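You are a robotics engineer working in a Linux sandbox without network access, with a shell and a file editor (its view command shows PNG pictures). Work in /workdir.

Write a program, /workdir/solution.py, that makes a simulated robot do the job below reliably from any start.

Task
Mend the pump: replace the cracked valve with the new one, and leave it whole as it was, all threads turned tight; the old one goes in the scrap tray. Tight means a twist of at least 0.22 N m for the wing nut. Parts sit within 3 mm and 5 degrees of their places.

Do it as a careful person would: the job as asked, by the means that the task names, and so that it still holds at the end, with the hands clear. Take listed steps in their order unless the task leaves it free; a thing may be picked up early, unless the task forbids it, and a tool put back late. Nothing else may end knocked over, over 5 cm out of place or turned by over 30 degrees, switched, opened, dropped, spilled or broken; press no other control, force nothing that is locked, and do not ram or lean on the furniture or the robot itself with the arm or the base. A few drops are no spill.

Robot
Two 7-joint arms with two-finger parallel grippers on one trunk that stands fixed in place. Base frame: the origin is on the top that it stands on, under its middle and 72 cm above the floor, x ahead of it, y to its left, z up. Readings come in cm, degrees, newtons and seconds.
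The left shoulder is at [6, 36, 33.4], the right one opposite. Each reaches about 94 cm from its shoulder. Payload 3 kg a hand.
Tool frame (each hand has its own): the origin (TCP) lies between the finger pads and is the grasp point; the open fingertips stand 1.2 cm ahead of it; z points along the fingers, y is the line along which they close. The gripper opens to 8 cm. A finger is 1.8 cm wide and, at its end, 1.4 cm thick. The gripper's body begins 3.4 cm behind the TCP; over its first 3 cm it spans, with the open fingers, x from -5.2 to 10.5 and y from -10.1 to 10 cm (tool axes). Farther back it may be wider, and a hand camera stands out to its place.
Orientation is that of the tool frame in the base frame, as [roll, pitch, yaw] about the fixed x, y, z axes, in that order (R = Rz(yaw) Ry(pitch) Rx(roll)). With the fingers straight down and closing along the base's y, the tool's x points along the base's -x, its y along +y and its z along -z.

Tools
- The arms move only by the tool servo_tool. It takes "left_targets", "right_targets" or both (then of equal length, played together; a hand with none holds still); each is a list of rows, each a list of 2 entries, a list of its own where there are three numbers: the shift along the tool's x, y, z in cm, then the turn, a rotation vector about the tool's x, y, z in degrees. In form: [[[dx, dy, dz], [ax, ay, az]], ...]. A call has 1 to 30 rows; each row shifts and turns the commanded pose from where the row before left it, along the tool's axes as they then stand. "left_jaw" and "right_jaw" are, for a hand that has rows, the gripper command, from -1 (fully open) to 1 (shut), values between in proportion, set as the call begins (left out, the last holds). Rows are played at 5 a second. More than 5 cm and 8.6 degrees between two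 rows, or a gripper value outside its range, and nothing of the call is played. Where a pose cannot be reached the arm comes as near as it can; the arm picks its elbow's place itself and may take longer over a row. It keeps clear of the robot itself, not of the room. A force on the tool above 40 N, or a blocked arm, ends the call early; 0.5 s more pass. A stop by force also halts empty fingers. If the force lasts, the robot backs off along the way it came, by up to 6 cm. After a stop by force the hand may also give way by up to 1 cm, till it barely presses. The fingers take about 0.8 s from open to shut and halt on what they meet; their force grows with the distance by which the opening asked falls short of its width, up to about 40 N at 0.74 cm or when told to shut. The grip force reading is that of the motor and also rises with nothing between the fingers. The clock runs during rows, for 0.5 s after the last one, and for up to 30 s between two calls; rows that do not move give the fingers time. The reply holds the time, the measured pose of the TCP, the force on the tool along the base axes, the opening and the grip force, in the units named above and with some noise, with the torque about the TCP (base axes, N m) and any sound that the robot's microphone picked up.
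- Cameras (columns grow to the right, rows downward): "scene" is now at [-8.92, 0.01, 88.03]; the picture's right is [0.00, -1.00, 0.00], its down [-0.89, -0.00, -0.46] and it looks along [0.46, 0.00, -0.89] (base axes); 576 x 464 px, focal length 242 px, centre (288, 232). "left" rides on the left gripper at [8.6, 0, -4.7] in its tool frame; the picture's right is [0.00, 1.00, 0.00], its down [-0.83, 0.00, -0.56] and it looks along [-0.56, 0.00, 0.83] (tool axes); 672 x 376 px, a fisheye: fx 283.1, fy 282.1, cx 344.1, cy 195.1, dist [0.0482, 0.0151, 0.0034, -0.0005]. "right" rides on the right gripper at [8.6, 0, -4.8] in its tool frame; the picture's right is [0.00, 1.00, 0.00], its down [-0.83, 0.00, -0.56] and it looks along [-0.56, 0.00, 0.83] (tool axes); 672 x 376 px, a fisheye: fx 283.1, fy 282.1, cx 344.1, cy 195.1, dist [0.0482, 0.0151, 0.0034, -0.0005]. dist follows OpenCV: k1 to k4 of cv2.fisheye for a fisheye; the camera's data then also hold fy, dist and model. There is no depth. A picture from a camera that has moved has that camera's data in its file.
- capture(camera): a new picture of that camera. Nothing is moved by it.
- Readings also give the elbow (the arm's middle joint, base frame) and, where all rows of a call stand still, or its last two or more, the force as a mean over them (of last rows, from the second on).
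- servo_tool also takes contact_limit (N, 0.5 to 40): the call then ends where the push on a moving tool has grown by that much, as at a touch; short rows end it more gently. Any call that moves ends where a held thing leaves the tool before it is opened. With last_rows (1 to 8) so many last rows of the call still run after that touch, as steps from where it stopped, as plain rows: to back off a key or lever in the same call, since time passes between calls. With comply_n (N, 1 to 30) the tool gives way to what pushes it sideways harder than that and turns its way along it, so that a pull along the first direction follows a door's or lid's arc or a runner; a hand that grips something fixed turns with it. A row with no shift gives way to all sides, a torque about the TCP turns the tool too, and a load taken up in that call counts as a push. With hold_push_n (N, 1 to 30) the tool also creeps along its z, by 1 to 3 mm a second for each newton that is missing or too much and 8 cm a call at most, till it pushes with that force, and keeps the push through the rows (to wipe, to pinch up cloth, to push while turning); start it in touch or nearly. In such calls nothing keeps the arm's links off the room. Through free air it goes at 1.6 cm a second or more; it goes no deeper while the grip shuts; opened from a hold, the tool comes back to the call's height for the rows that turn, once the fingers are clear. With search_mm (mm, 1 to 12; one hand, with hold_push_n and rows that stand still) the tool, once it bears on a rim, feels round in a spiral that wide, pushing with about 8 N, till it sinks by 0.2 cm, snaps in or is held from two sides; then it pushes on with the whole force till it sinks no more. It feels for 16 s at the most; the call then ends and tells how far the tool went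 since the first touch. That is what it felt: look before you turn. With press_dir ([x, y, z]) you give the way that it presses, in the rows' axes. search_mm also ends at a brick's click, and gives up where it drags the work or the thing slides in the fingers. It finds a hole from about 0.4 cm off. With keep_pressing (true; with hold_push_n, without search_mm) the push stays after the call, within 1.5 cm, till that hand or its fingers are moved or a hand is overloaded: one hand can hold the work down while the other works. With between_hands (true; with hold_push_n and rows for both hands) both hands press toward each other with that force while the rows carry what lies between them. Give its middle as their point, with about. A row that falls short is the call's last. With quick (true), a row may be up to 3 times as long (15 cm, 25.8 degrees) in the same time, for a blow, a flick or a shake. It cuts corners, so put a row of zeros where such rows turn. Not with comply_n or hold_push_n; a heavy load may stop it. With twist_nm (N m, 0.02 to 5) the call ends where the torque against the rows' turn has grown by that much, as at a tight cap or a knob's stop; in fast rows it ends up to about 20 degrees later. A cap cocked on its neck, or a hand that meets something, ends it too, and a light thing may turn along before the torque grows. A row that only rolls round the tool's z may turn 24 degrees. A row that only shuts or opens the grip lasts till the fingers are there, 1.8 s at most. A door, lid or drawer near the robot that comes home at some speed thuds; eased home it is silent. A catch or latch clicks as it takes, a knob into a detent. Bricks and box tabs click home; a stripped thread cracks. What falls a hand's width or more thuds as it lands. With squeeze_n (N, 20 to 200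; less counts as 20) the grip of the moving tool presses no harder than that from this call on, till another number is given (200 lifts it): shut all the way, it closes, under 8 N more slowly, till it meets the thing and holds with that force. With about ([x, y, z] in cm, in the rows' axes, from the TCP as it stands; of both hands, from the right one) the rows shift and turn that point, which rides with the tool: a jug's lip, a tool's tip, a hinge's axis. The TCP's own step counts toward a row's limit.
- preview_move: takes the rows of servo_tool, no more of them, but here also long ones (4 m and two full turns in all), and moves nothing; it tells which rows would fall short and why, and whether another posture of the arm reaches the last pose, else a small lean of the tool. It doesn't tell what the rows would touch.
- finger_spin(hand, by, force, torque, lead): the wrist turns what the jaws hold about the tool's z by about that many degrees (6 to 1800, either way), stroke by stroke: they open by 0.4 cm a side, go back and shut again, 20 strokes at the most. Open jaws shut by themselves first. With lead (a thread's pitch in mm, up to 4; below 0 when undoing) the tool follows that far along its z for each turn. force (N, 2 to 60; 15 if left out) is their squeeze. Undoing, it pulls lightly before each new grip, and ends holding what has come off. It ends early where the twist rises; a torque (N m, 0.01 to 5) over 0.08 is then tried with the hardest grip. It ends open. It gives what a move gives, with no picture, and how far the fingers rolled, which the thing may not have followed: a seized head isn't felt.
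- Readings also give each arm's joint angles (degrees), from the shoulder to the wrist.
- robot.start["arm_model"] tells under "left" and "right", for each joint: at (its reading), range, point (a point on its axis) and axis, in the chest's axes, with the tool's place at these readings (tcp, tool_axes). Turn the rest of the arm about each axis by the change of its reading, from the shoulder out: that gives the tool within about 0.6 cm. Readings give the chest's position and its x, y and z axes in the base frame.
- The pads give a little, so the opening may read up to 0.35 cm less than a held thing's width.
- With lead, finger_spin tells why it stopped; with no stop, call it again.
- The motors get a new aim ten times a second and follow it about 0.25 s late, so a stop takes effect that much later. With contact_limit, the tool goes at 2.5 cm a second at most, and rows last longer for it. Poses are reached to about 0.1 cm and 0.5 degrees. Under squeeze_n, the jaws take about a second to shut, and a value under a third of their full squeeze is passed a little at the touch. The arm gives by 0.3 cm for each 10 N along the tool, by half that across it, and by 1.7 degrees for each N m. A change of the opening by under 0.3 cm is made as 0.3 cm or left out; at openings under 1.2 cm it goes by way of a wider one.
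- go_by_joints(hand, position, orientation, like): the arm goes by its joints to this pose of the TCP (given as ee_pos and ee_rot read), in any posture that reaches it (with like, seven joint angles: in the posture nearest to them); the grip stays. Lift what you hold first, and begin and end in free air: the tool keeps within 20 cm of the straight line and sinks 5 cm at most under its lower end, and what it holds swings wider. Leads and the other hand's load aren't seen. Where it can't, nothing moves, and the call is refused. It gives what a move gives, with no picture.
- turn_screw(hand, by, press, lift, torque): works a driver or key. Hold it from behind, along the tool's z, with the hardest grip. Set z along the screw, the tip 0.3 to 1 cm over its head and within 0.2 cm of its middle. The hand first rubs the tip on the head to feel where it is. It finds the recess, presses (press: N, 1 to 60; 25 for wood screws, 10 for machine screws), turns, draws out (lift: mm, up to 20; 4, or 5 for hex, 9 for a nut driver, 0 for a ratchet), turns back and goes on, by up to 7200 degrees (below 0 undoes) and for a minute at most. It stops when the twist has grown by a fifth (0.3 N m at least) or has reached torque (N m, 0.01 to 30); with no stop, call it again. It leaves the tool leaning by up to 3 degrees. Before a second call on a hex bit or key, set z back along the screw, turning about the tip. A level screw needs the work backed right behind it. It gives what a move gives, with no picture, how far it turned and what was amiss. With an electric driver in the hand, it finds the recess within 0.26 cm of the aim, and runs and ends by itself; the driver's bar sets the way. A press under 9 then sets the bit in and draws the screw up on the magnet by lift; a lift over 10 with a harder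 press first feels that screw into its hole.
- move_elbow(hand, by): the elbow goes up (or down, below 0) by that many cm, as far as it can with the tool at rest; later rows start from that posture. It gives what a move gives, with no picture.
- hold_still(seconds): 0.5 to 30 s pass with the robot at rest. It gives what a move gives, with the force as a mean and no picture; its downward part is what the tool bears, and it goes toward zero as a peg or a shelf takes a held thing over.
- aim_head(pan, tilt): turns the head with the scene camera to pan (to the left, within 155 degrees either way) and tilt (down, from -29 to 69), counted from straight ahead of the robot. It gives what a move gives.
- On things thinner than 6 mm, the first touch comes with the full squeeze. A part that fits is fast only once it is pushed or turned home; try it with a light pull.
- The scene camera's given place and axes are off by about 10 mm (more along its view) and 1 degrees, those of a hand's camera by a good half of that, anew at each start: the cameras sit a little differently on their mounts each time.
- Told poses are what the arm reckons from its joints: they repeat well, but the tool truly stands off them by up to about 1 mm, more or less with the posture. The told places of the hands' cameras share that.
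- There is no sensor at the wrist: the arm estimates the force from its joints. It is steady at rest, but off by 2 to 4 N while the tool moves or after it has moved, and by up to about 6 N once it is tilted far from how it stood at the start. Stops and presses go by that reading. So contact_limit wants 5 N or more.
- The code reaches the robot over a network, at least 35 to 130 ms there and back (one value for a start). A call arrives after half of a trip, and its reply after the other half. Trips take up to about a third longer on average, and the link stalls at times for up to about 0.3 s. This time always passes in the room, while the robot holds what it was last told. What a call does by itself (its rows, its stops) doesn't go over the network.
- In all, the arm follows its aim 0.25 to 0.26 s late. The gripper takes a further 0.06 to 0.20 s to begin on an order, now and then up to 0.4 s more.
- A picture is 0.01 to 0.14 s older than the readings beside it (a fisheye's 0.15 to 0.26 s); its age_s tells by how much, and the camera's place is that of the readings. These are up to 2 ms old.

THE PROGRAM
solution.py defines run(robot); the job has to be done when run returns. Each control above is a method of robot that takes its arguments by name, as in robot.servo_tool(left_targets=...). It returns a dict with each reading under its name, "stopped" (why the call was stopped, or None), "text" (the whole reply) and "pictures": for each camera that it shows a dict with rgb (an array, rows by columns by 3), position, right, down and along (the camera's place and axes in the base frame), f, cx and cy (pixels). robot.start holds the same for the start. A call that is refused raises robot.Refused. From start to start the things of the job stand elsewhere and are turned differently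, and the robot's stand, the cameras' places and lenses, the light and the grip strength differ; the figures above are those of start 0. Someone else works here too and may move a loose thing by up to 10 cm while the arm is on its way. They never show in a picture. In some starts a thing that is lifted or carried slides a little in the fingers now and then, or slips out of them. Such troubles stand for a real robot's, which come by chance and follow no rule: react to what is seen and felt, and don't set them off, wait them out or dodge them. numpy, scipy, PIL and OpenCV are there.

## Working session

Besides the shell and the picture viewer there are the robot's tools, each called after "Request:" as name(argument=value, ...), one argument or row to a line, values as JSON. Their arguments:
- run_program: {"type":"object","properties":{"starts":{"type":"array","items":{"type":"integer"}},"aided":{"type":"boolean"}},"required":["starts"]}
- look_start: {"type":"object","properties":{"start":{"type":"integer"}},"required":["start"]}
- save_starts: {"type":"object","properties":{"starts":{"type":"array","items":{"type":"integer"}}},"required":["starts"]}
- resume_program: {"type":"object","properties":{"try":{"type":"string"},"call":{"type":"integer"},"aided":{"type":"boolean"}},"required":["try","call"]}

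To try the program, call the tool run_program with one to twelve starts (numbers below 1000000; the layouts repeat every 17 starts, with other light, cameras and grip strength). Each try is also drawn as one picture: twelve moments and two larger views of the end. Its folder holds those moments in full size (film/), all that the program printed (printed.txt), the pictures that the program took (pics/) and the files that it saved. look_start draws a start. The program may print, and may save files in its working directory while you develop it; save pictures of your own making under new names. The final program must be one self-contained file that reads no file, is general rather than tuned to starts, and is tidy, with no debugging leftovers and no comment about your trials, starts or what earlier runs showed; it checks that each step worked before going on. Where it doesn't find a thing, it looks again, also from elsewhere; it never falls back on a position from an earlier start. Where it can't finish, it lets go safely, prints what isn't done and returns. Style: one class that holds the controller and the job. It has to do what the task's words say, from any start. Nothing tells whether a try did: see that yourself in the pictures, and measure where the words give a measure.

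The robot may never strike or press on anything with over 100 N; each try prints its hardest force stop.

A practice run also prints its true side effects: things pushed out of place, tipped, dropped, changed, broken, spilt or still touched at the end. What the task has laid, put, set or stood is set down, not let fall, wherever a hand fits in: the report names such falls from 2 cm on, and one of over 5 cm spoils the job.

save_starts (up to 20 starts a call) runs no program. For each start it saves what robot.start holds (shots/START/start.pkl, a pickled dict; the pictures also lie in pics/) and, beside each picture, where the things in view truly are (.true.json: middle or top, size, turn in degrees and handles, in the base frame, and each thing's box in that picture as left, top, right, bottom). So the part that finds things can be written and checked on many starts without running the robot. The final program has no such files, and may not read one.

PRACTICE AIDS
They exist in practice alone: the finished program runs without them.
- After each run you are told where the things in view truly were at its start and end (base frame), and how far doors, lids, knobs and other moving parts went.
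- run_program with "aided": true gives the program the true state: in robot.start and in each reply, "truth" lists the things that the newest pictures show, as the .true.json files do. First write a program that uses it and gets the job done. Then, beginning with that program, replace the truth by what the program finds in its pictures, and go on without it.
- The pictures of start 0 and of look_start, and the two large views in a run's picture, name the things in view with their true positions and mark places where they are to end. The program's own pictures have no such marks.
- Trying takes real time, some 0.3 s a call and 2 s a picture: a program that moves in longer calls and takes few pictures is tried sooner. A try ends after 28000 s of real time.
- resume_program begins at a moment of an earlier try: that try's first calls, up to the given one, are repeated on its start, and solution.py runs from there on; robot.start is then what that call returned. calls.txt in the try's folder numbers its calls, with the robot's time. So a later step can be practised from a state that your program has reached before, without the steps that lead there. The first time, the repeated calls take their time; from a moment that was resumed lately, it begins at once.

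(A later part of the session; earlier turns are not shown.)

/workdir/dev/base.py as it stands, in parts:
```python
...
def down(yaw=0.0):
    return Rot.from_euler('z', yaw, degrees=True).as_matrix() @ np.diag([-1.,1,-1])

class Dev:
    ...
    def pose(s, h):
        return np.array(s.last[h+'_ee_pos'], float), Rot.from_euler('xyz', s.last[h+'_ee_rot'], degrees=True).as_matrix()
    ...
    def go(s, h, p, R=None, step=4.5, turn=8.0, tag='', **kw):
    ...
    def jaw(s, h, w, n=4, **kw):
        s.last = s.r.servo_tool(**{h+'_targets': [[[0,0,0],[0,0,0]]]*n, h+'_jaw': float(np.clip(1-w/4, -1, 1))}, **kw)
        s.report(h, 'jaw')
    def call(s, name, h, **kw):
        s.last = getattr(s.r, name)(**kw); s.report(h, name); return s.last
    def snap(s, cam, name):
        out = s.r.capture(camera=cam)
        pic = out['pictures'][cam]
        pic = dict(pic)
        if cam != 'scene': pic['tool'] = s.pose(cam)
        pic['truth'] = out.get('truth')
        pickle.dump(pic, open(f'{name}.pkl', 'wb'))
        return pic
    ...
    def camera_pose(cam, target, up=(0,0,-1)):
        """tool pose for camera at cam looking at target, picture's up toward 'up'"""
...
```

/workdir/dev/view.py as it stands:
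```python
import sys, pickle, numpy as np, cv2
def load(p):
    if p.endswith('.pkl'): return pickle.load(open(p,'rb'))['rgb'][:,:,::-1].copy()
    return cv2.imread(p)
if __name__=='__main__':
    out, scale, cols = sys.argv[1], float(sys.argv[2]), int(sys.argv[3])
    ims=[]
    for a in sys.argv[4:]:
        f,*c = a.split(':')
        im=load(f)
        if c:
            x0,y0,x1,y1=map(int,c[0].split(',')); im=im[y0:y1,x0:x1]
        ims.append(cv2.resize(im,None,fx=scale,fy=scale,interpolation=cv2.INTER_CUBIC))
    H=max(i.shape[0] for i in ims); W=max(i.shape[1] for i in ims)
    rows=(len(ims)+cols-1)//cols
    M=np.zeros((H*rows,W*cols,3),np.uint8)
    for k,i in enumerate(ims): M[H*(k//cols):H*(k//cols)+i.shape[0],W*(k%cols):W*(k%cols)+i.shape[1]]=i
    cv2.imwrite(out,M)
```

```bash
cd /workdir; grep -v "TEXT: \[\"right joints" runs/004_start0/printed.txt | grep -v -E "valve|barrel|nut|scrap|leaflet" | cut -c1-175;  python3 dev/view.py pics/v2.png 1.3 2 runs/004_start0/p{0,1,2_37,3,4,5,7,8}.pkl
```

```text
 right t 2.2 pos [30.0, 0.01, 41.98] rot [-179.9, 0.1, 179.9] F [-0.9, -1.5, 1.1] T [0.06, -0.24, 0.09] w 8.0 gf 0.1 q [28.2, -25.3, 24.0, 129.2, 10.2, 74.4, 47.4] stopped Non
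 right t 5.2 pos [16.92, 10.05, 32.04] rot [179.7, -0.2, -89.6] F [-1.4, -0.9, 1.6] T [0.1, -0.25, 0.03] w 8.0 gf 0.0 q [48.0, -13.2, 27.4, 133.5, 7.3, 58.8, -19.5] stopped No
 right t 6.7 pos [17.07, 10.0, 25.21] rot [-180.0, 0.1, -90.3] F [-1.3, -2.4, 2.0] T [0.19, -0.02, 0.28] w 8.0 gf 0.0 q [47.3, -7.5, 29.0, 139.0, 4.9, 47.6, -16.9] stopped Non
 right t 7.5 pos [17.07, 9.99, 25.18] rot [-180.0, 0.1, -90.3] F [-1.0, -2.4, 1.7] T [0.18, 0.02, 0.29] w 8.0 gf 0.2 q [47.3, -7.5, 29.0, 139.0, 5.0, 47.6, -16.9] stopped None
jaw right t 9.8 pos [17.08, 9.99, 25.18] rot [-180.0, 0.1, -89.9] F [-1.1, -2.5, 1.8] T [0.22, -0.08, 0.29] w 1.72 gf 40.0 q [47.3, -7.5, 29.0, 139.0, 5.0, 47.5, -17.3] stoppe
 right t 11.0 pos [16.97, 9.97, 25.98] rot [-180.0, 0.1, -89.9] F [-1.1, -2.8, -1.7] T [0.21, -0.11, 0.13] w 1.72 gf 40.0 q [47.4, -8.4, 28.9, 138.6, 5.4, 48.8, -17.6] stopped
hold_still right t 12.1 pos [16.98, 9.97, 25.98] rot [-180.0, 0.1, -89.9] F [-1.2, -3.0, -1.7] T [0.22, -0.11, 0.13] w 1.72 gf 40.4 q [47.4, -8.4, 28.9, 138.6, 5.4, 48.8, -17.
        pump plunger [17.0, 10.0, 18.7] [7.2, 6.0, 16.1] -90.0 0 [10.7, 26.8] {}
 right t 13.9 pos [16.96, 10.04, 28.03] rot [-180.0, 0.1, -89.9] F [-2.0, -2.3, -2.4] T [0.17, -0.15, 0.13] w 1.72 gf 39.5 q [47.6, -10.3, 28.6, 137.1, 6.3, 52.0, -18.3] stopp
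hold_still right t 15.0 pos [16.96, 10.03, 28.0] rot [-180.0, 0.1, -89.9] F [-2.0, -2.2, -2.5] T [0.16, -0.15, 0.12] w 1.72 gf 40.0 q [47.5, -10.3, 28.6, 137.1, 6.3, 52.0, -18
        pump plunger [17.0, 10.0, 20.8] [7.2, 6.0, 16.1] -90.0 0 [12.7, 28.8] {}
 right t 17.1 pos [16.99, 10.0, 30.98] rot [-180.0, 0.1, -90.4] F [-1.1, -2.5, -1.7] T [0.28, -0.1, 0.17] w 1.72 gf 40.3 q [47.6, -12.8, 28.0, 134.7, 7.2, 56.8, -18.6] stopped
hold_still right t 18.3 pos [16.98, 10.01, 31.0] rot [-180.0, 0.1, -90.4] F [-1.2, -2.3, -1.6] T [0.27, -0.11, 0.18] w 1.72 gf 40.1 q [47.6, -12.8, 28.0, 134.7, 7.2, 56.8, -18
        pump plunger [17.0, 10.0, 23.8] [7.2, 6.0, 16.1] -90.0 0 [15.7, 31.8] {}
 right t 20.4 pos [17.01, 10.04, 34.0] rot [-180.0, 0.1, -89.9] F [-0.3, -1.5, -1.1] T [0.1, 0.04, 0.12] w 1.72 gf 39.8 q [47.7, -14.8, 27.3, 131.9, 7.7, 61.4, -19.6] stopped 
hold_still right t 21.6 pos [17.01, 10.03, 34.03] rot [-180.0, 0.1, -89.9] F [-0.3, -1.5, -1.0] T [0.1, 0.07, 0.13] w 1.72 gf 40.4 q [47.7, -14.8, 27.3, 131.9, 7.7, 61.5, -19.
        pump plunger [17.0, 10.0, 26.8] [7.2, 6.0, 16.1] -90.0 0 [18.7, 34.9] {}
 right t 23.5 pos [16.96, 10.06, 37.01] rot [180.0, -0.3, -89.8] F [-2.1, -0.3, -2.1] T [0.01, -0.17, 0.07] w 1.72 gf 39.7 q [47.6, -15.9, 26.9, 128.3, 7.6, 66.5, -19.7] stopp
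hold_still right t 24.7 pos [16.95, 10.07, 37.0] rot [-180.0, -0.4, -89.8] F [-2.1, -0.5, -1.9] T [0.02, -0.18, 0.08] w 1.72 gf 40.3 q [47.6, -15.9, 26.9, 128.3, 7.6, 66.5, -1
        pump plunger [17.0, 10.0, 29.7] [7.2, 6.0, 16.1] -90.0 1 [21.7, 37.8] {}
 right t 26.8 pos [17.0, 10.03, 40.06] rot [-179.9, 0.2, -90.3] F [-1.8, -1.2, -1.4] T [0.2, -0.17, -0.01] w 1.72 gf 40.0 q [47.4, -17.3, 26.3, 125.2, 8.0, 70.5, -19.7] stoppe
hold_still right t 28.0 pos [17.0, 10.04, 40.04] rot [-179.9, 0.2, -90.3] F [-1.7, -1.3, -1.6] T [0.2, -0.16, -0.01] w 1.72 gf 39.9 q [47.4, -17.3, 26.3, 125.2, 8.0, 70.4, -19
        pump plunger [17.0, 10.0, 32.8] [7.2, 6.0, 16.1] -90.0 0 [24.7, 40.8] {}
 right t 29.9 pos [35.08, -0.05, 39.98] rot [-179.7, 0.0, -90.1] F [-2.1, -0.7, 0.3] T [0.1, -0.18, 0.19] w 1.72 gf 39.6 q [38.3, -17.7, 11.5, 127.3, 3.5, 69.9, -41.8] stopped
 right t 31.7 pos [34.9, -9.99, 17.99] rot [179.7, 0.1, -89.6] F [-2.7, -0.2, 1.3] T [0.01, -0.21, 0.08] w 1.7 gf 40.0 q [35.0, -11.4, 7.4, 157.4, 3.0, 34.1, -50.7] stopped No
 right t 34.5 pos [35.01, -10.0, 15.74] rot [179.7, 0.0, -90.1] F [-0.8, -1.5, 0.5] T [0.13, 0.04, 0.06] w 1.7 gf 40.0 q [34.6, -7.5, 7.6, 157.9, 2.4, 29.8, -49.9] stopped sto
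        pump plunger [34.7, -10.0, 8.2] [7.2, 6.0, 16.1] -90.0 3 [0.0, 16.3] {}
jaw right t 37.1 pos [35.03, -9.96, 15.77] rot [179.8, 0.1, -90.0] F [-1.2, -1.6, 1.7] T [0.29, -0.08, 0.03] w 7.98 gf 0.0 q [34.6, -7.5, 7.6, 157.8, 2.4, 29.7, -49.9] stopped
 right t 38.3 pos [34.98, -10.0, 24.99] rot [-179.6, -0.3, -90.0] F [-1.9, -1.8, 0.3] T [0.21, -0.28, 0.14] w 7.98 gf 0.0 q [34.9, -21.1, 7.4, 154.0, 3.0, 47.0, -50.2] stopped
        pump plunger [34.3, -10.0, 8.1] [7.2, 6.0, 16.1] -90.0 0 [0.0, 16.1] {}
 right t 39.7 pos [35.0, -20.04, 24.94] rot [179.9, 0.4, -89.9] F [-1.1, -0.9, 0.7] T [0.07, -0.03, 0.12] w 7.98 gf 0.1 q [29.6, -32.8, -1.0, 163.5, -0.2, 49.2, -61.2] stopped
 right t 40.9 pos [34.97, -19.98, 12.06] rot [179.7, -0.5, -90.0] F [-0.7, -2.4, 1.1] T [0.35, -0.01, 0.1] w 7.98 gf 0.0 q [29.3, -8.9, -0.4, 168.3, -1.0, 21.1, -60.2] stopped
        pump plunger [34.3, -10.0, 8.1] [7.2, 6.0, 16.1] -90.0 0 [0.0, 16.1] {}
 right t 42.9 pos [34.85, -20.15, 34.96] rot [-179.6, 0.0, -90.1] F [-1.4, -2.0, -0.6] T [0.12, -0.14, 0.07] w 7.98 gf 0.1 q [29.5, -41.3, -0.6, 153.6, -0.6, 67.3, -60.6] stop
 right t 45.3 pos [17.06, 10.11, 30.1] rot [179.9, 0.0, -90.2] F [-1.1, -3.4, 1.8] T [0.2, -0.14, 0.13] w 7.98 gf 0.1 q [43.0, -12.4, 32.5, 135.2, 8.1, 55.6, -19.5] stopped No
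        pump plunger [34.3, -10.0, 8.1] [7.2, 6.0, 16.1] -90.0 0 [0.0, 16.1] {}
 right t 46.6 pos [17.0, 15.03, 28.02] rot [179.8, 0.1, -89.7] F [-1.6, -3.6, 1.3] T [0.52, -0.17, -0.05] w 7.98 gf 0.1 q [42.3, -1.2, 35.3, 127.9, 1.1, 53.0, -13.3] stopped N
        pump plunger [34.3, -10.0, 8.1] [7.2, 6.0, 16.1] -90.0 0 [0.0, 16.1] {}
 right t 48.1 pos [16.99, 3.55, 24.01] rot [-179.7, 0.0, -90.2] F [-1.1, -1.1, 0.5] T [0.19, -0.13, 0.12] w 7.98 gf 0.0 q [44.0, -18.4, 31.2, 150.7, 12.8, 45.8, -24.8] stopped
        pump plunger [34.3, -10.0, 8.1] [7.2, 6.0, 16.1] -90.0 0 [0.0, 16.1] {}
```

View /workdir/pics/v2.png

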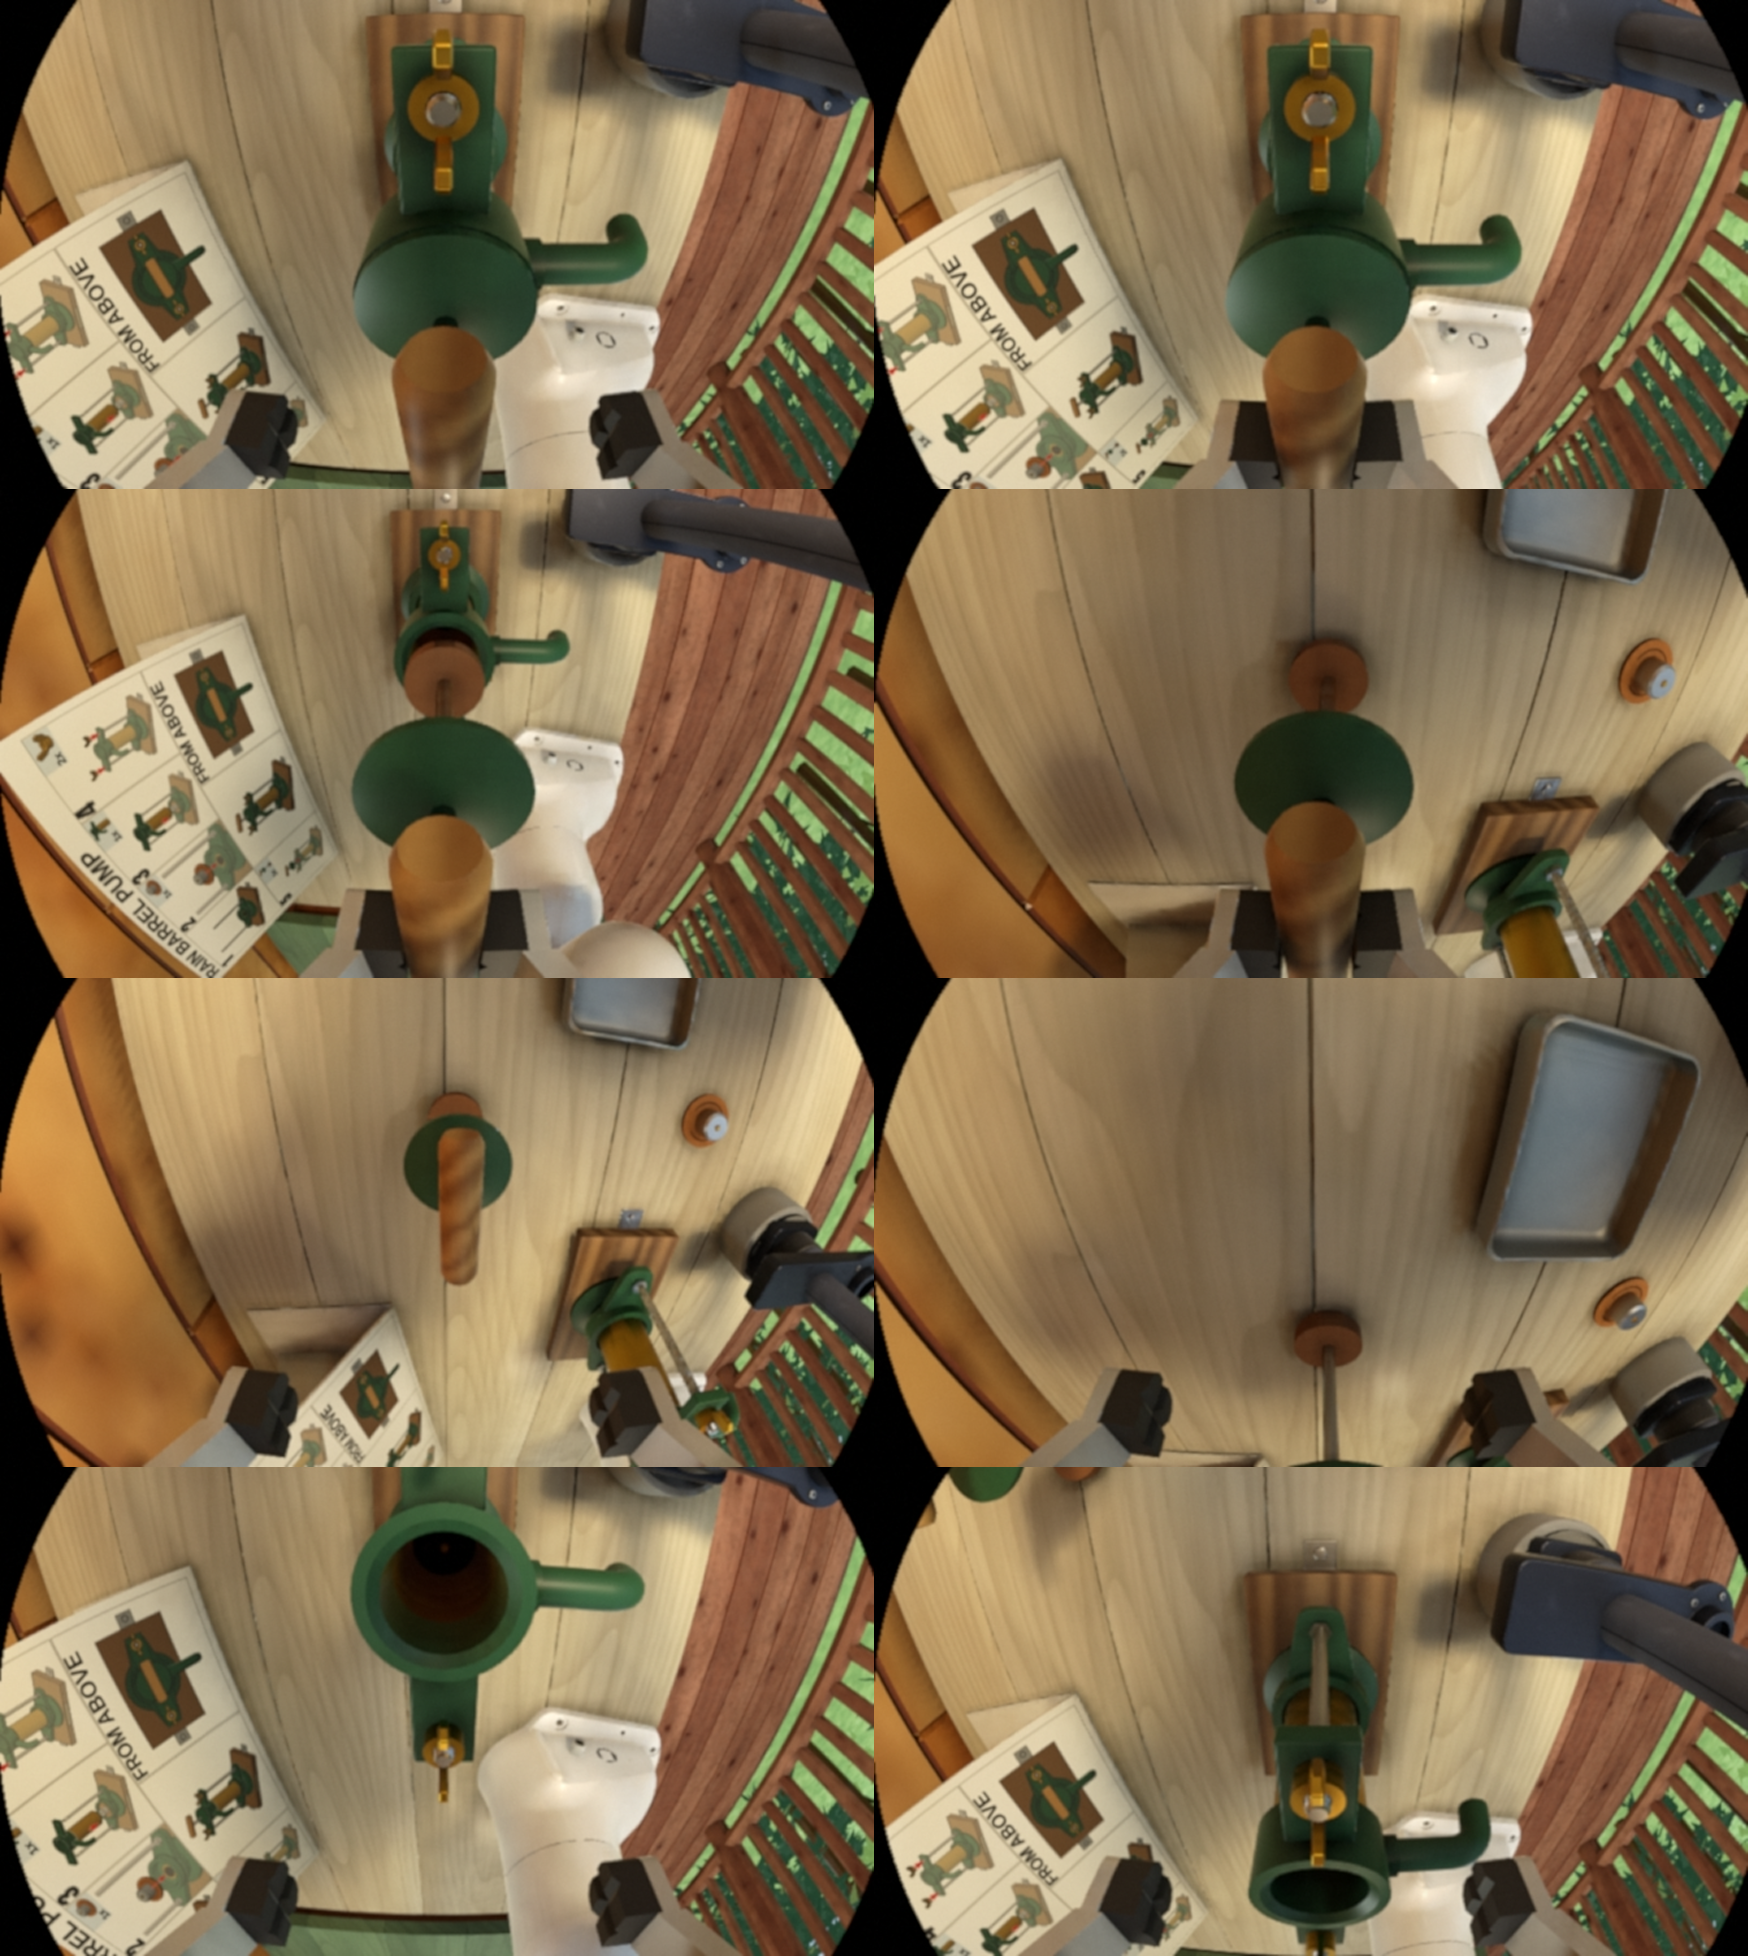

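```bash
cd /workdir; cat > dev/e3.py <<'EOF'
def run(robot):
    d = Dev(robot)
    # left hand as a model, right camera looks at it
    d.go('right', [35, -25, 42], down(0))
    d.go('left', [42, 15, 44], down(0))
    d.go('left', [42, 10, 40], down(0))
    k = 0
    p, R = d.camera_pose(np.array([42, -14, 38.]), [42, 10, 44])
    d.go('right', p, R)
    for yaw in [0, 45, 90, 135, 180, -45, -90]:
        if yaw == -45: d.go('left', [42,10,40], down(90))
        d.go('left', [42, 10, 40], down(yaw))
        pic = d.snap('right', f'h{yaw}')
        pickle.dump(d.pose('left'), open(f'hl{yaw}.pkl','wb'))
    # left hand pointing at the camera
    Rl = Rot.from_euler('x', -90, degrees=True).as_matrix() @ down(0)
    d.go('left', [42, 10, 40], down(0))
    d.go('left', [42, 10, 40], Rl)
    d.snap('right', 'hfront'); pickle.dump(d.pose('left'), open(f'hlfront.pkl','wb'))
    d.go('left', [42, 4, 40], Rl)
    d.snap('right', 'hfront2'); pickle.dump(d.pose('left'), open(f'hlfront2.pkl','wb'))
EOF
cat dev/base.py dev/e3.py > solution.py
```

```text
(no output)
```

Request:
run_program(
  starts=[0],
)

```text
start 0: the program ran to its end; ended at 32 s after 24 calls; force stops 0; side effects: none; picture: runs/005_start0/film.png
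truly, at the start (base frame, cm): new valve middle [11.8, -11.1, 1.1], turned -87.0 degrees; pump barrel middle [13.9, 10.0, 12.6], turned -90.0 degrees; pump plunger middle [17.0, 10.0, 17.9], turned -90.0 degrees; wing nut middle [17.0, 16.4, 20.1], turned -90.0 degrees; wing nut middle [17.0, 3.6, 20.1], turned -90.0 degrees; scrap top [21.5, -23.0, 0.4], turned -92.0 degrees; leaflet middle [47.8, 32.5, 13.3], turned -83.0 degrees
truly, at the end (base frame, cm): new valve middle [11.8, -11.1, 1.1], turned -87.0 degrees; pump barrel middle [13.9, 10.0, 12.6], turned -90.0 degrees; pump plunger middle [17.0, 10.0, 17.9], turned -90.0 degrees; wing nut middle [17.0, 16.4, 20.1], turned -90.0 degrees; wing nut middle [17.0, 3.6, 20.1], turned -90.0 degrees; scrap top [21.5, -23.0, 0.4], turned -92.0 degrees; leaflet middle [47.8, 32.5, 13.3], turned -83.0 degrees
s []
     TEXT: ["left joints allow a turn about the tool's z of: [340.0, -30.0]"]
 left t 16.1 pos [42.03, 9.95, 39.96] rot [-180.0, 0.2, -53.6] F [-1.6, 0.6, -0.6] T [-0.07, -0.26, 0.04] w 8.0 gf 0.1 q [-53.0, -65.3, 59.5, 125.1, 52.0, 97.9, 118.7] stopped None pics []
     TEXT: ["left hand out of reach, approached as far as the arm can: row 6 (row 6: the arm would meet the robot's body; short by 0.0 cm and 7.0 degrees)", "left joints allow a turn about the tool's z of: [360.0, 0.0]"]
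 left t 17.1 pos [42.02, 9.96, 40.0] rot [-180.0, 0.1, -53.7] F [-1.6, 0.4, -0.9] T [-0.06, -0.27, 0.04] w 8.0 gf 0.1 q [-52.9, -65.2, 59.4, 125.1, 52.0, 97.9, 118.7] stopped None pics []
     TEXT: ["left hand out of reach, approached as far as the arm can: row 1 (row 1: the arm would meet the robot's body; short by 0.0 cm and 8.0 degrees)", "left joints allow a turn about the tool's z of: [360.0, 0.0]"]
 left t 18.9 pos [41.99, 10.08, 40.03] rot [180.0, -0.1, -90.1] F [-1.1, -0.2, 0.2] T [-0.02, -0.21, 0.02] w 8.0 gf 0.0 q [-47.7, -57.8, 59.4, 126.2, 46.8, 92.0, 86.2] stopped None pics []
     TEXT: ["left joints allow a turn about the tool's z of: [330.0, -30.0]"]
 left t 22.9 pos [41.97, 10.01, 40.02] rot [180.0, 0.0, 134.9] F [-1.5, -0.2, 0.8] T [-0.03, -0.3, 0.0] w 8.0 gf 0.2 q [-23.2, -33.9, 49.1, 129.0, 25.7, 76.2, -31.0] stopped None pics []
     TEXT: ["left joints allow a turn about the tool's z of: [190.0, -170.0]"]
 left t 24.9 pos [42.0, 10.01, 40.04] rot [179.8, 0.0, 90.1] F [-0.3, -0.8, 1.0] T [0.1, -0.16, -0.02] w 8.0 gf 0.1 q [-13.3, -28.8, 42.0, 129.5, 19.5, 73.5, -70.6] stopped None pics []
     TEXT: ["left joints allow a turn about the tool's z of: [150.0, -210.0]"]
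 left t 28.1 pos [42.0, 10.04, 39.99] rot [179.9, -0.2, -179.6] F [-1.5, -1.0, -0.8] T [0.05, -0.23, -0.07] w 8.0 gf 0.1 q [-32.9, -40.8, 54.9, 128.0, 32.8, 80.4, 8.3] stopped None pics []
     TEXT: ["left joints allow a turn about the tool's z of: [240.0, -120.0]"]
 left t 31.1 pos [42.02, 10.06, 40.05] rot [-89.9, 0.3, 179.9] F [-0.7, 3.4, 1.9] T [0.02, 0.02, 0.04] w 8.0 gf 0.0 q [-13.3, -23.2, 21.4, 154.1, 100.6, 90.8, -42.2] stopped None pics []
     TEXT: ["left joints allow a turn about the tool's z of: [160.0, -160.0]"]
 left t 32.3 pos [41.92, 3.93, 39.96] rot [-90.0, -0.2, 179.6] F [-0.7, 4.7, 1.6] T [-0.04, 0.17, 0.15] w 8.0 gf 0.0 q [-8.4, -20.7, 27.2, 151.2, 108.1, 83.7, -42.1] stopped None pics []
     TEXT: ["left joints allow a turn about the tool's z of: [170.0, -160.0]"]
```

```bash
cd /workdir; python3 dev/view.py pics/v2.png 1.3 2 runs/005_start0/h{0,45,90,-90,front,front2}.pkl
```

```text
(no output)
```

View /workdir/pics/v2.png

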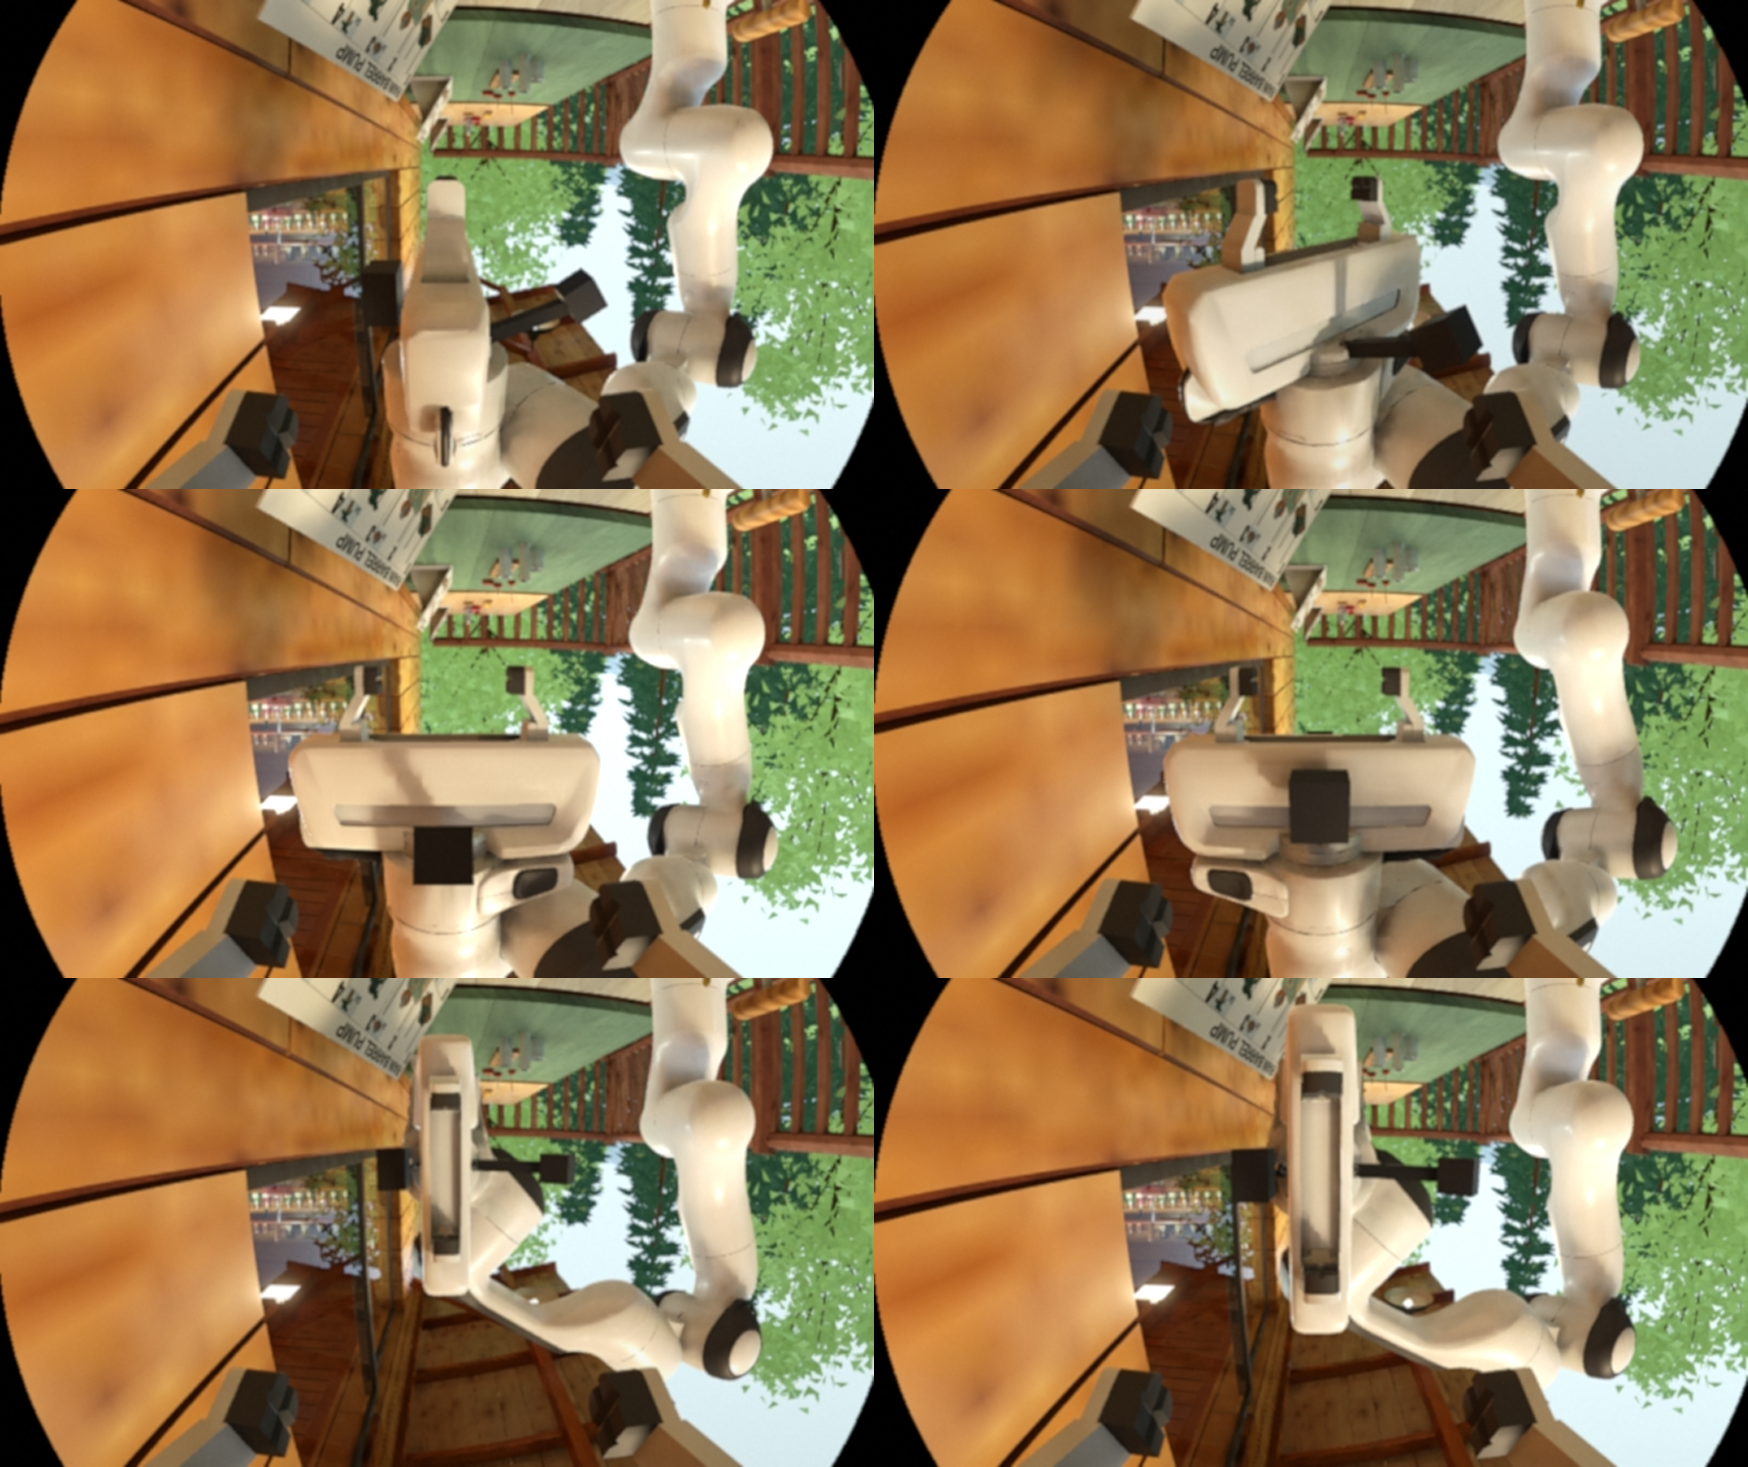

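```bash
cd /workdir; cat >> dev/base.py <<'EOF'

def truth(L, names=None):
    for t in L.get('truth') or []:
        if names and not any(n in t['name'] for n in names): continue
        print('       *', t['name'], t.get('centre', t.get('top')), t['size'], t['yaw'], t.get('tilt'), t.get('foot_top_z'), {k:v for k,v in t.items() if k not in ('name','centre','top','size','yaw','tilt','foot_top_z','box')})
EOF
cat > dev/e4.py <<'EOF'
def run(robot):
    d = Dev(robot)
    d.go('right', [17,3.6,24], down(90))
    d.jaw('right', 3)
    d.snap('right', 'n0')
    d.go('right', [17,3.6,20.5], down(90), step=1)
    d.snap('right', 'n1')
    d.jaw('right', 0, squeeze_n=30)
    truth(d.snap('right', 'n2'), ['nut'])
    d.call('finger_spin', 'right', hand='right', by=-360, force=30, lead=-1.0)
    truth(d.snap('right', 'n3'), ['nut'])
    d.call('finger_spin', 'right', hand='right', by=-360, force=30, lead=-1.0)
    truth(d.snap('right', 'n4'), ['nut'])
EOF
cat dev/base.py dev/e4.py > solution.py; tail -5 runs/004_start0/calls.txt;  python3 dev/view.py pics/v2.png 6 2 runs/004_start0/p0.pkl:160,290,260,376 runs/004_start0/p0.pkl:430,290,530,376 runs/005_start0/h45.pkl:270,125,400,200  runs/004_start0/p8.pkl:290,200,390,310
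```

```text
38 45.4 s capture
39 46.6 s servo_tool
40 46.7 s capture
41 48.1 s servo_tool
42 48.2 s capture
```

Request:
resume_program(
  try="runs/004_start0",
  call=42,
  aided=true,
)

```text
start 0: the program ran to its end; ended at 152 s after 11 calls; force stops 0; side effects: none; picture: runs/006_start0/film.png
truly, at the start (base frame, cm): new valve middle [11.8, -11.1, 1.1], turned -87.0 degrees; pump barrel middle [13.9, 10.0, 12.6], turned -90.0 degrees; pump plunger middle [17.0, 10.0, 17.9], turned -90.0 degrees; wing nut middle [17.0, 16.4, 20.1], turned -90.0 degrees; wing nut middle [17.0, 3.6, 20.1], turned -90.0 degrees; scrap top [21.5, -23.0, 0.4], turned -92.0 degrees; leaflet middle [47.8, 32.5, 13.3], turned -83.0 degrees
truly, at the end (base frame, cm): new valve middle [11.8, -11.1, 1.1], turned -87.0 degrees; pump barrel middle [13.9, 10.1, 12.6], turned -90.0 degrees; pump plunger middle [34.3, -10.0, 8.1], turned -90.0 degrees; wing nut middle [17.0, 16.4, 20.1], turned -90.0 degrees; wing nut middle [17.0, 3.6, 20.3], turned 117.0 degrees; cracked valve middle [17.0, 10.0, 6.1], turned -90.0 degrees; scrap top [21.5, -23.0, 0.4], turned -92.0 degrees; scrap tray middle [21.5, -23.0, 1.1], turned -92.0 degrees; leaflet middle [47.8, 32.5, 13.3], turned -83.0 degrees
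 right t 49.0 pos [17.0, 3.62, 24.05] rot [179.8, -0.1, -89.7] F [-1.3, -1.8, 0.4] T [0.09, -0.04, 0.21] w 7.98 gf 0.1 q [44.2, -18.2, 30.9, 150.4, 13.0, 46.2, -25.7] stopped None pics []
     TEXT: ["right joints allow a turn about the tool's z of: [170.0, -190.0]"]
jaw right t 50.9 pos [17.0, 3.62, 24.04] rot [179.8, -0.1, -89.7] F [-1.2, -1.7, 0.7] T [0.09, -0.03, 0.2] w 3.04 gf 0.1 q [44.2, -18.1, 30.9, 150.4, 13.0, 46.2, -25.7] stopped None pics []
     TEXT: ["right joints allow a turn about the tool's z of: [170.0, -190.0]"]
 right t 52.5 pos [16.92, 3.64, 20.45] rot [179.8, 0.4, -90.2] F [-2.0, -1.2, 1.2] T [0.11, -0.12, 0.02] w 3.04 gf 0.1 q [43.4, -13.3, 32.4, 152.7, 11.8, 39.0, -24.0] stopped None pics []
     TEXT: ["right joints allow a turn about the tool's z of: [170.0, -190.0]"]
jaw right t 54.8 pos [17.01, 3.64, 20.49] rot [179.8, 0.4, -90.2] F [-2.2, -1.3, 1.0] T [0.09, -0.19, 0.08] w 1.52 gf 26.8 q [43.3, -13.4, 32.3, 152.7, 11.8, 38.9, -24.0] stopped None pics []
     TEXT: ["right joints allow a turn about the tool's z of: [170.0, -190.0]"]
       * wing nut [17.0, 16.4, 20.1] [3.8, 1.6, 2.4] -90.0 0 [18.9, 21.3] {}
       * wing nut [17.0, 3.6, 20.1] [3.8, 1.6, 2.4] -90.0 0 [18.9, 21.3] {}
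finger_spin right t 126.5 pos [17.01, 3.64, 20.61] rot [179.9, 0.4, -95.1] F [-2.5, -1.9, 0.6] T [0.09, -0.22, 0.06] w 7.96 gf 0.1 q [40.9, -13.9, 34.9, 152.5, 12.8, 39.3, -19.8] stopped None pics []
     TEXT: ['fingers rolled: -360.0', 'strokes: 5']
       * wing nut [17.0, 16.4, 20.1] [3.8, 1.6, 2.4] -90.0 0 [18.9, 21.3] {}
       * wing nut [17.0, 3.6, 20.2] [3.8, 1.6, 2.4] -117.0 0 [19.0, 21.4] {}
finger_spin right t 152.1 pos [16.99, 3.56, 20.7] rot [-179.7, -0.2, 85.1] F [-1.2, -0.3, 1.3] T [0.05, -0.06, -0.01] w 2.59 gf 0.1 q [64.2, -12.0, 10.6, 152.7, 4.0, 38.9, -193.7] stopped None pics []
     TEXT: ['fingers rolled: -360.0', 'strokes: 3']
       * wing nut [17.0, 16.4, 20.1] [3.8, 1.6, 2.4] -90.0 0 [18.9, 21.3] {}
       * wing nut [17.0, 3.6, 20.3] [3.8, 1.6, 2.4] 117.0 0 [19.1, 21.5] {}
```

View /workdir/pics/v2.png

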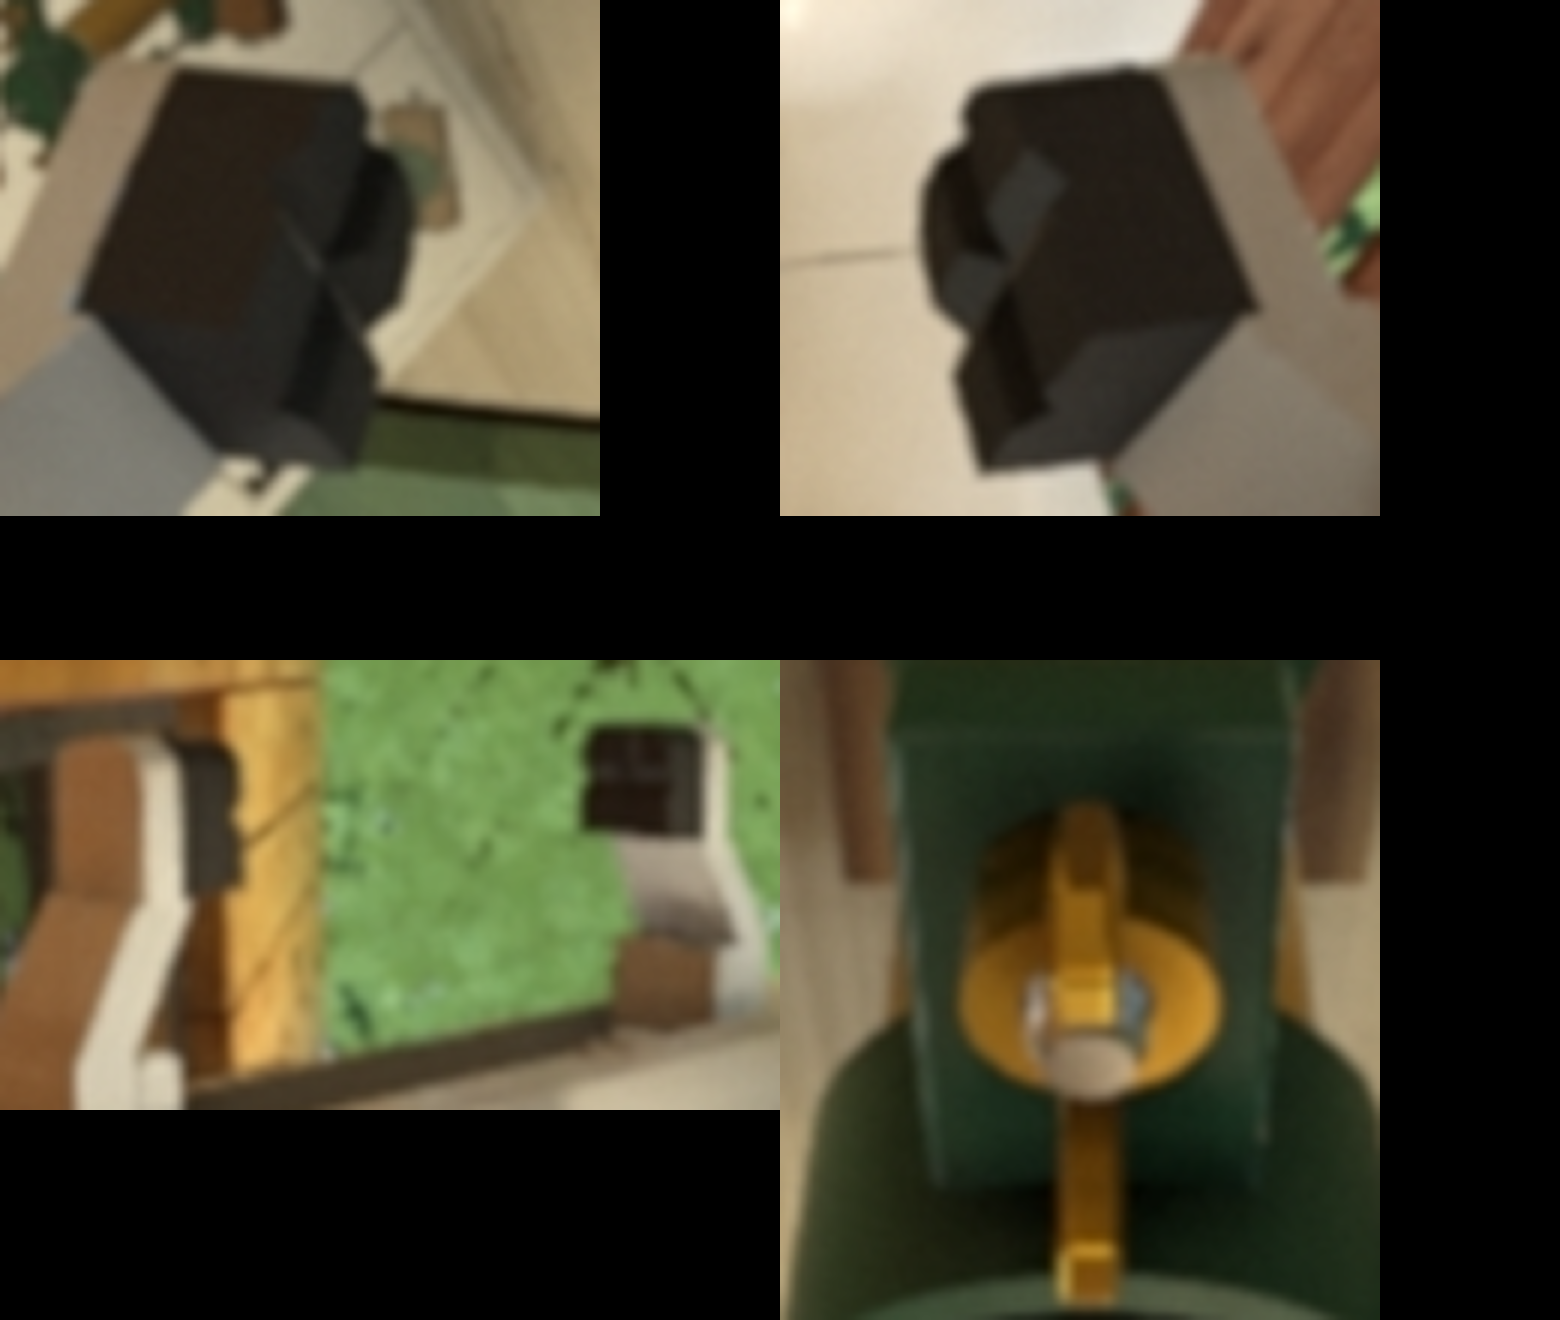

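```bash
cd /workdir; cat > dev/e5.py <<'EOF'
def run(robot):
    d = Dev(robot)
    d.go('right', [17,3.6,24], down(90))
    d.jaw('right', 3)
    z = 20.5
    for k in range(26):
        d.go('right', [17,3.6,z], down(90), step=2, tag=f'--{k}')
        d.jaw('right', 0, n=1, squeeze_n=30)
        d.call('servo_tool', 'right', right_targets=[[[0,0,-0.0625/8],[0,0,-22.5]]]*8)
        z += 0.0625
        d.call('servo_tool', 'right', right_targets=[[[0,0,0],[0,0,0]]], right_jaw=0.25)
        d.call('servo_tool', 'right', right_targets=[[[0,0,-3],[0,0,0]]]+[[[0,0,0],[0,0,22.5]]]*8)
        if k%2: truth(d.snap('right', f'n{k}'), ['nut'])
        else: truth(d.last, ['nut'])
EOF
cat dev/base.py dev/e5.py > solution.py
```

```text
(no output)
```

Request:
resume_program(
  try="runs/004_start0",
  call=42,
  aided=true,
)

```text
start 0: the program ran to its end; ended at 269 s after 145 calls; force stops 0; side effects: none; picture: runs/007_start0/film.png
truly, at the start (base frame, cm): new valve middle [11.8, -11.1, 1.1], turned -87.0 degrees; pump barrel middle [13.9, 10.0, 12.6], turned -90.0 degrees; pump plunger middle [17.0, 10.0, 17.9], turned -90.0 degrees; wing nut middle [17.0, 16.4, 20.1], turned -90.0 degrees; wing nut middle [17.0, 3.6, 20.1], turned -90.0 degrees; scrap top [21.5, -23.0, 0.4], turned -92.0 degrees; leaflet middle [47.8, 32.5, 13.3], turned -83.0 degrees
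truly, at the end (base frame, cm): new valve middle [11.8, -11.1, 1.1], turned -87.0 degrees; pump barrel middle [13.9, 10.0, 12.6], turned -90.0 degrees; pump plunger middle [34.3, -10.0, 8.1], turned -90.0 degrees; wing nut middle [17.0, 16.4, 20.1], turned -90.0 degrees; wing nut middle [17.0, 3.6, 20.8], turned -90.0 degrees; scrap top [21.5, -23.0, 0.4], turned -92.0 degrees; leaflet middle [47.8, 32.5, 13.3], turned -83.0 degrees; scrap tray middle [21.5, -23.0, 1.1], turned -92.0 degrees
ol right t 256.5 pos [16.98, 3.6, 22.08] rot [-179.9, -0.2, 90.5] F [-1.2, -1.5, 0.1] T [0.14, -0.16, 0.09] w 0.29 gf 40.1 q [34.3, -17.7, 41.5, 151.5, 17.4, 43.1, -209.0] stopped None pics []
     TEXT: ["right joints allow a turn about the tool's z of: [230.0, 0.0]"]
servo_tool right t 257.8 pos [16.98, 3.6, 22.08] rot [-179.8, -0.2, 90.4] F [-1.5, -1.3, 0.1] T [0.17, -0.16, 0.09] w 2.99 gf 0.1 q [34.2, -17.7, 41.6, 151.5, 17.5, 43.1, -208.8] stopped None pics []
     TEXT: ["right joints allow a turn about the tool's z of: [230.0, 0.0]"]
servo_tool right t 260.2 pos [16.95, 3.59, 25.1] rot [179.8, 0.0, -89.9] F [-2.0, -1.4, 0.1] T [0.18, -0.19, 0.1] w 2.99 gf 0.2 q [7.1, -40.7, 66.0, 147.1, 43.4, 60.6, -48.3] stopped None pics []
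     TEXT: ["right joints allow a turn about the tool's z of: [60.0, -180.0]"]
       * wing nut [17.0, 16.4, 20.1] [3.8, 1.6, 2.4] -90.0 0 [18.9, 21.3] {}
       * wing nut [17.0, 3.6, 20.8] [3.8, 1.6, 2.4] 90.0 0 [19.6, 22.0] {}
--25 right t 261.2 pos [16.98, 3.63, 22.11] rot [-179.7, 0.0, -89.5] F [-0.5, -2.4, 1.6] T [0.29, -0.15, 0.13] w 2.99 gf 0.0 q [4.9, -37.6, 71.0, 148.8, 44.6, 54.7, -48.7] stopped None pics []
     TEXT: ["right joints allow a turn about the tool's z of: [50.0, -180.0]"]
jaw right t 263.0 pos [17.0, 3.59, 22.09] rot [-179.8, 0.0, -89.5] F [-0.4, -1.7, 1.4] T [0.18, -0.13, 0.1] w 0.29 gf 40.3 q [5.0, -37.6, 70.9, 148.9, 44.6, 54.7, -48.8] stopped None pics []
     TEXT: ["right joints allow a turn about the tool's z of: [50.0, -180.0]"]
servo_tool right t 265.3 pos [16.99, 3.64, 22.13] rot [179.8, -0.1, 90.6] F [-2.2, -1.9, 1.0] T [0.05, -0.15, 0.06] w 0.29 gf 40.0 q [34.2, -17.7, 41.7, 151.5, 16.9, 43.1, -208.6] stopped None pics []
     TEXT: ["right joints allow a turn about the tool's z of: [230.0, 0.0]"]
servo_tool right t 266.5 pos [17.0, 3.64, 22.13] rot [179.8, -0.1, 90.4] F [-2.0, -1.4, 0.9] T [0.05, -0.15, 0.06] w 2.99 gf 0.1 q [34.2, -17.7, 41.7, 151.5, 17.0, 43.0, -208.5] stopped None pics []
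     TEXT: ["right joints allow a turn about the tool's z of: [230.0, 0.0]"]
servo_tool right t 268.9 pos [17.01, 3.6, 25.09] rot [179.9, -0.2, -89.9] F [-1.0, -0.9, 0.1] T [0.15, -0.13, 0.14] w 2.99 gf 0.1 q [6.5, -41.2, 66.5, 146.9, 43.6, 61.1, -48.6] stopped None pics []
     TEXT: ["right joints allow a turn about the tool's z of: [50.0, -180.0]"]
       * wing nut [17.0, 16.4, 20.1] [3.8, 1.6, 2.4] -90.0 0 [18.9, 21.3] {}
       * wing nut [17.0, 3.6, 20.8] [3.8, 1.6, 2.4] -90.0 0 [19.6, 22.0] {}
```

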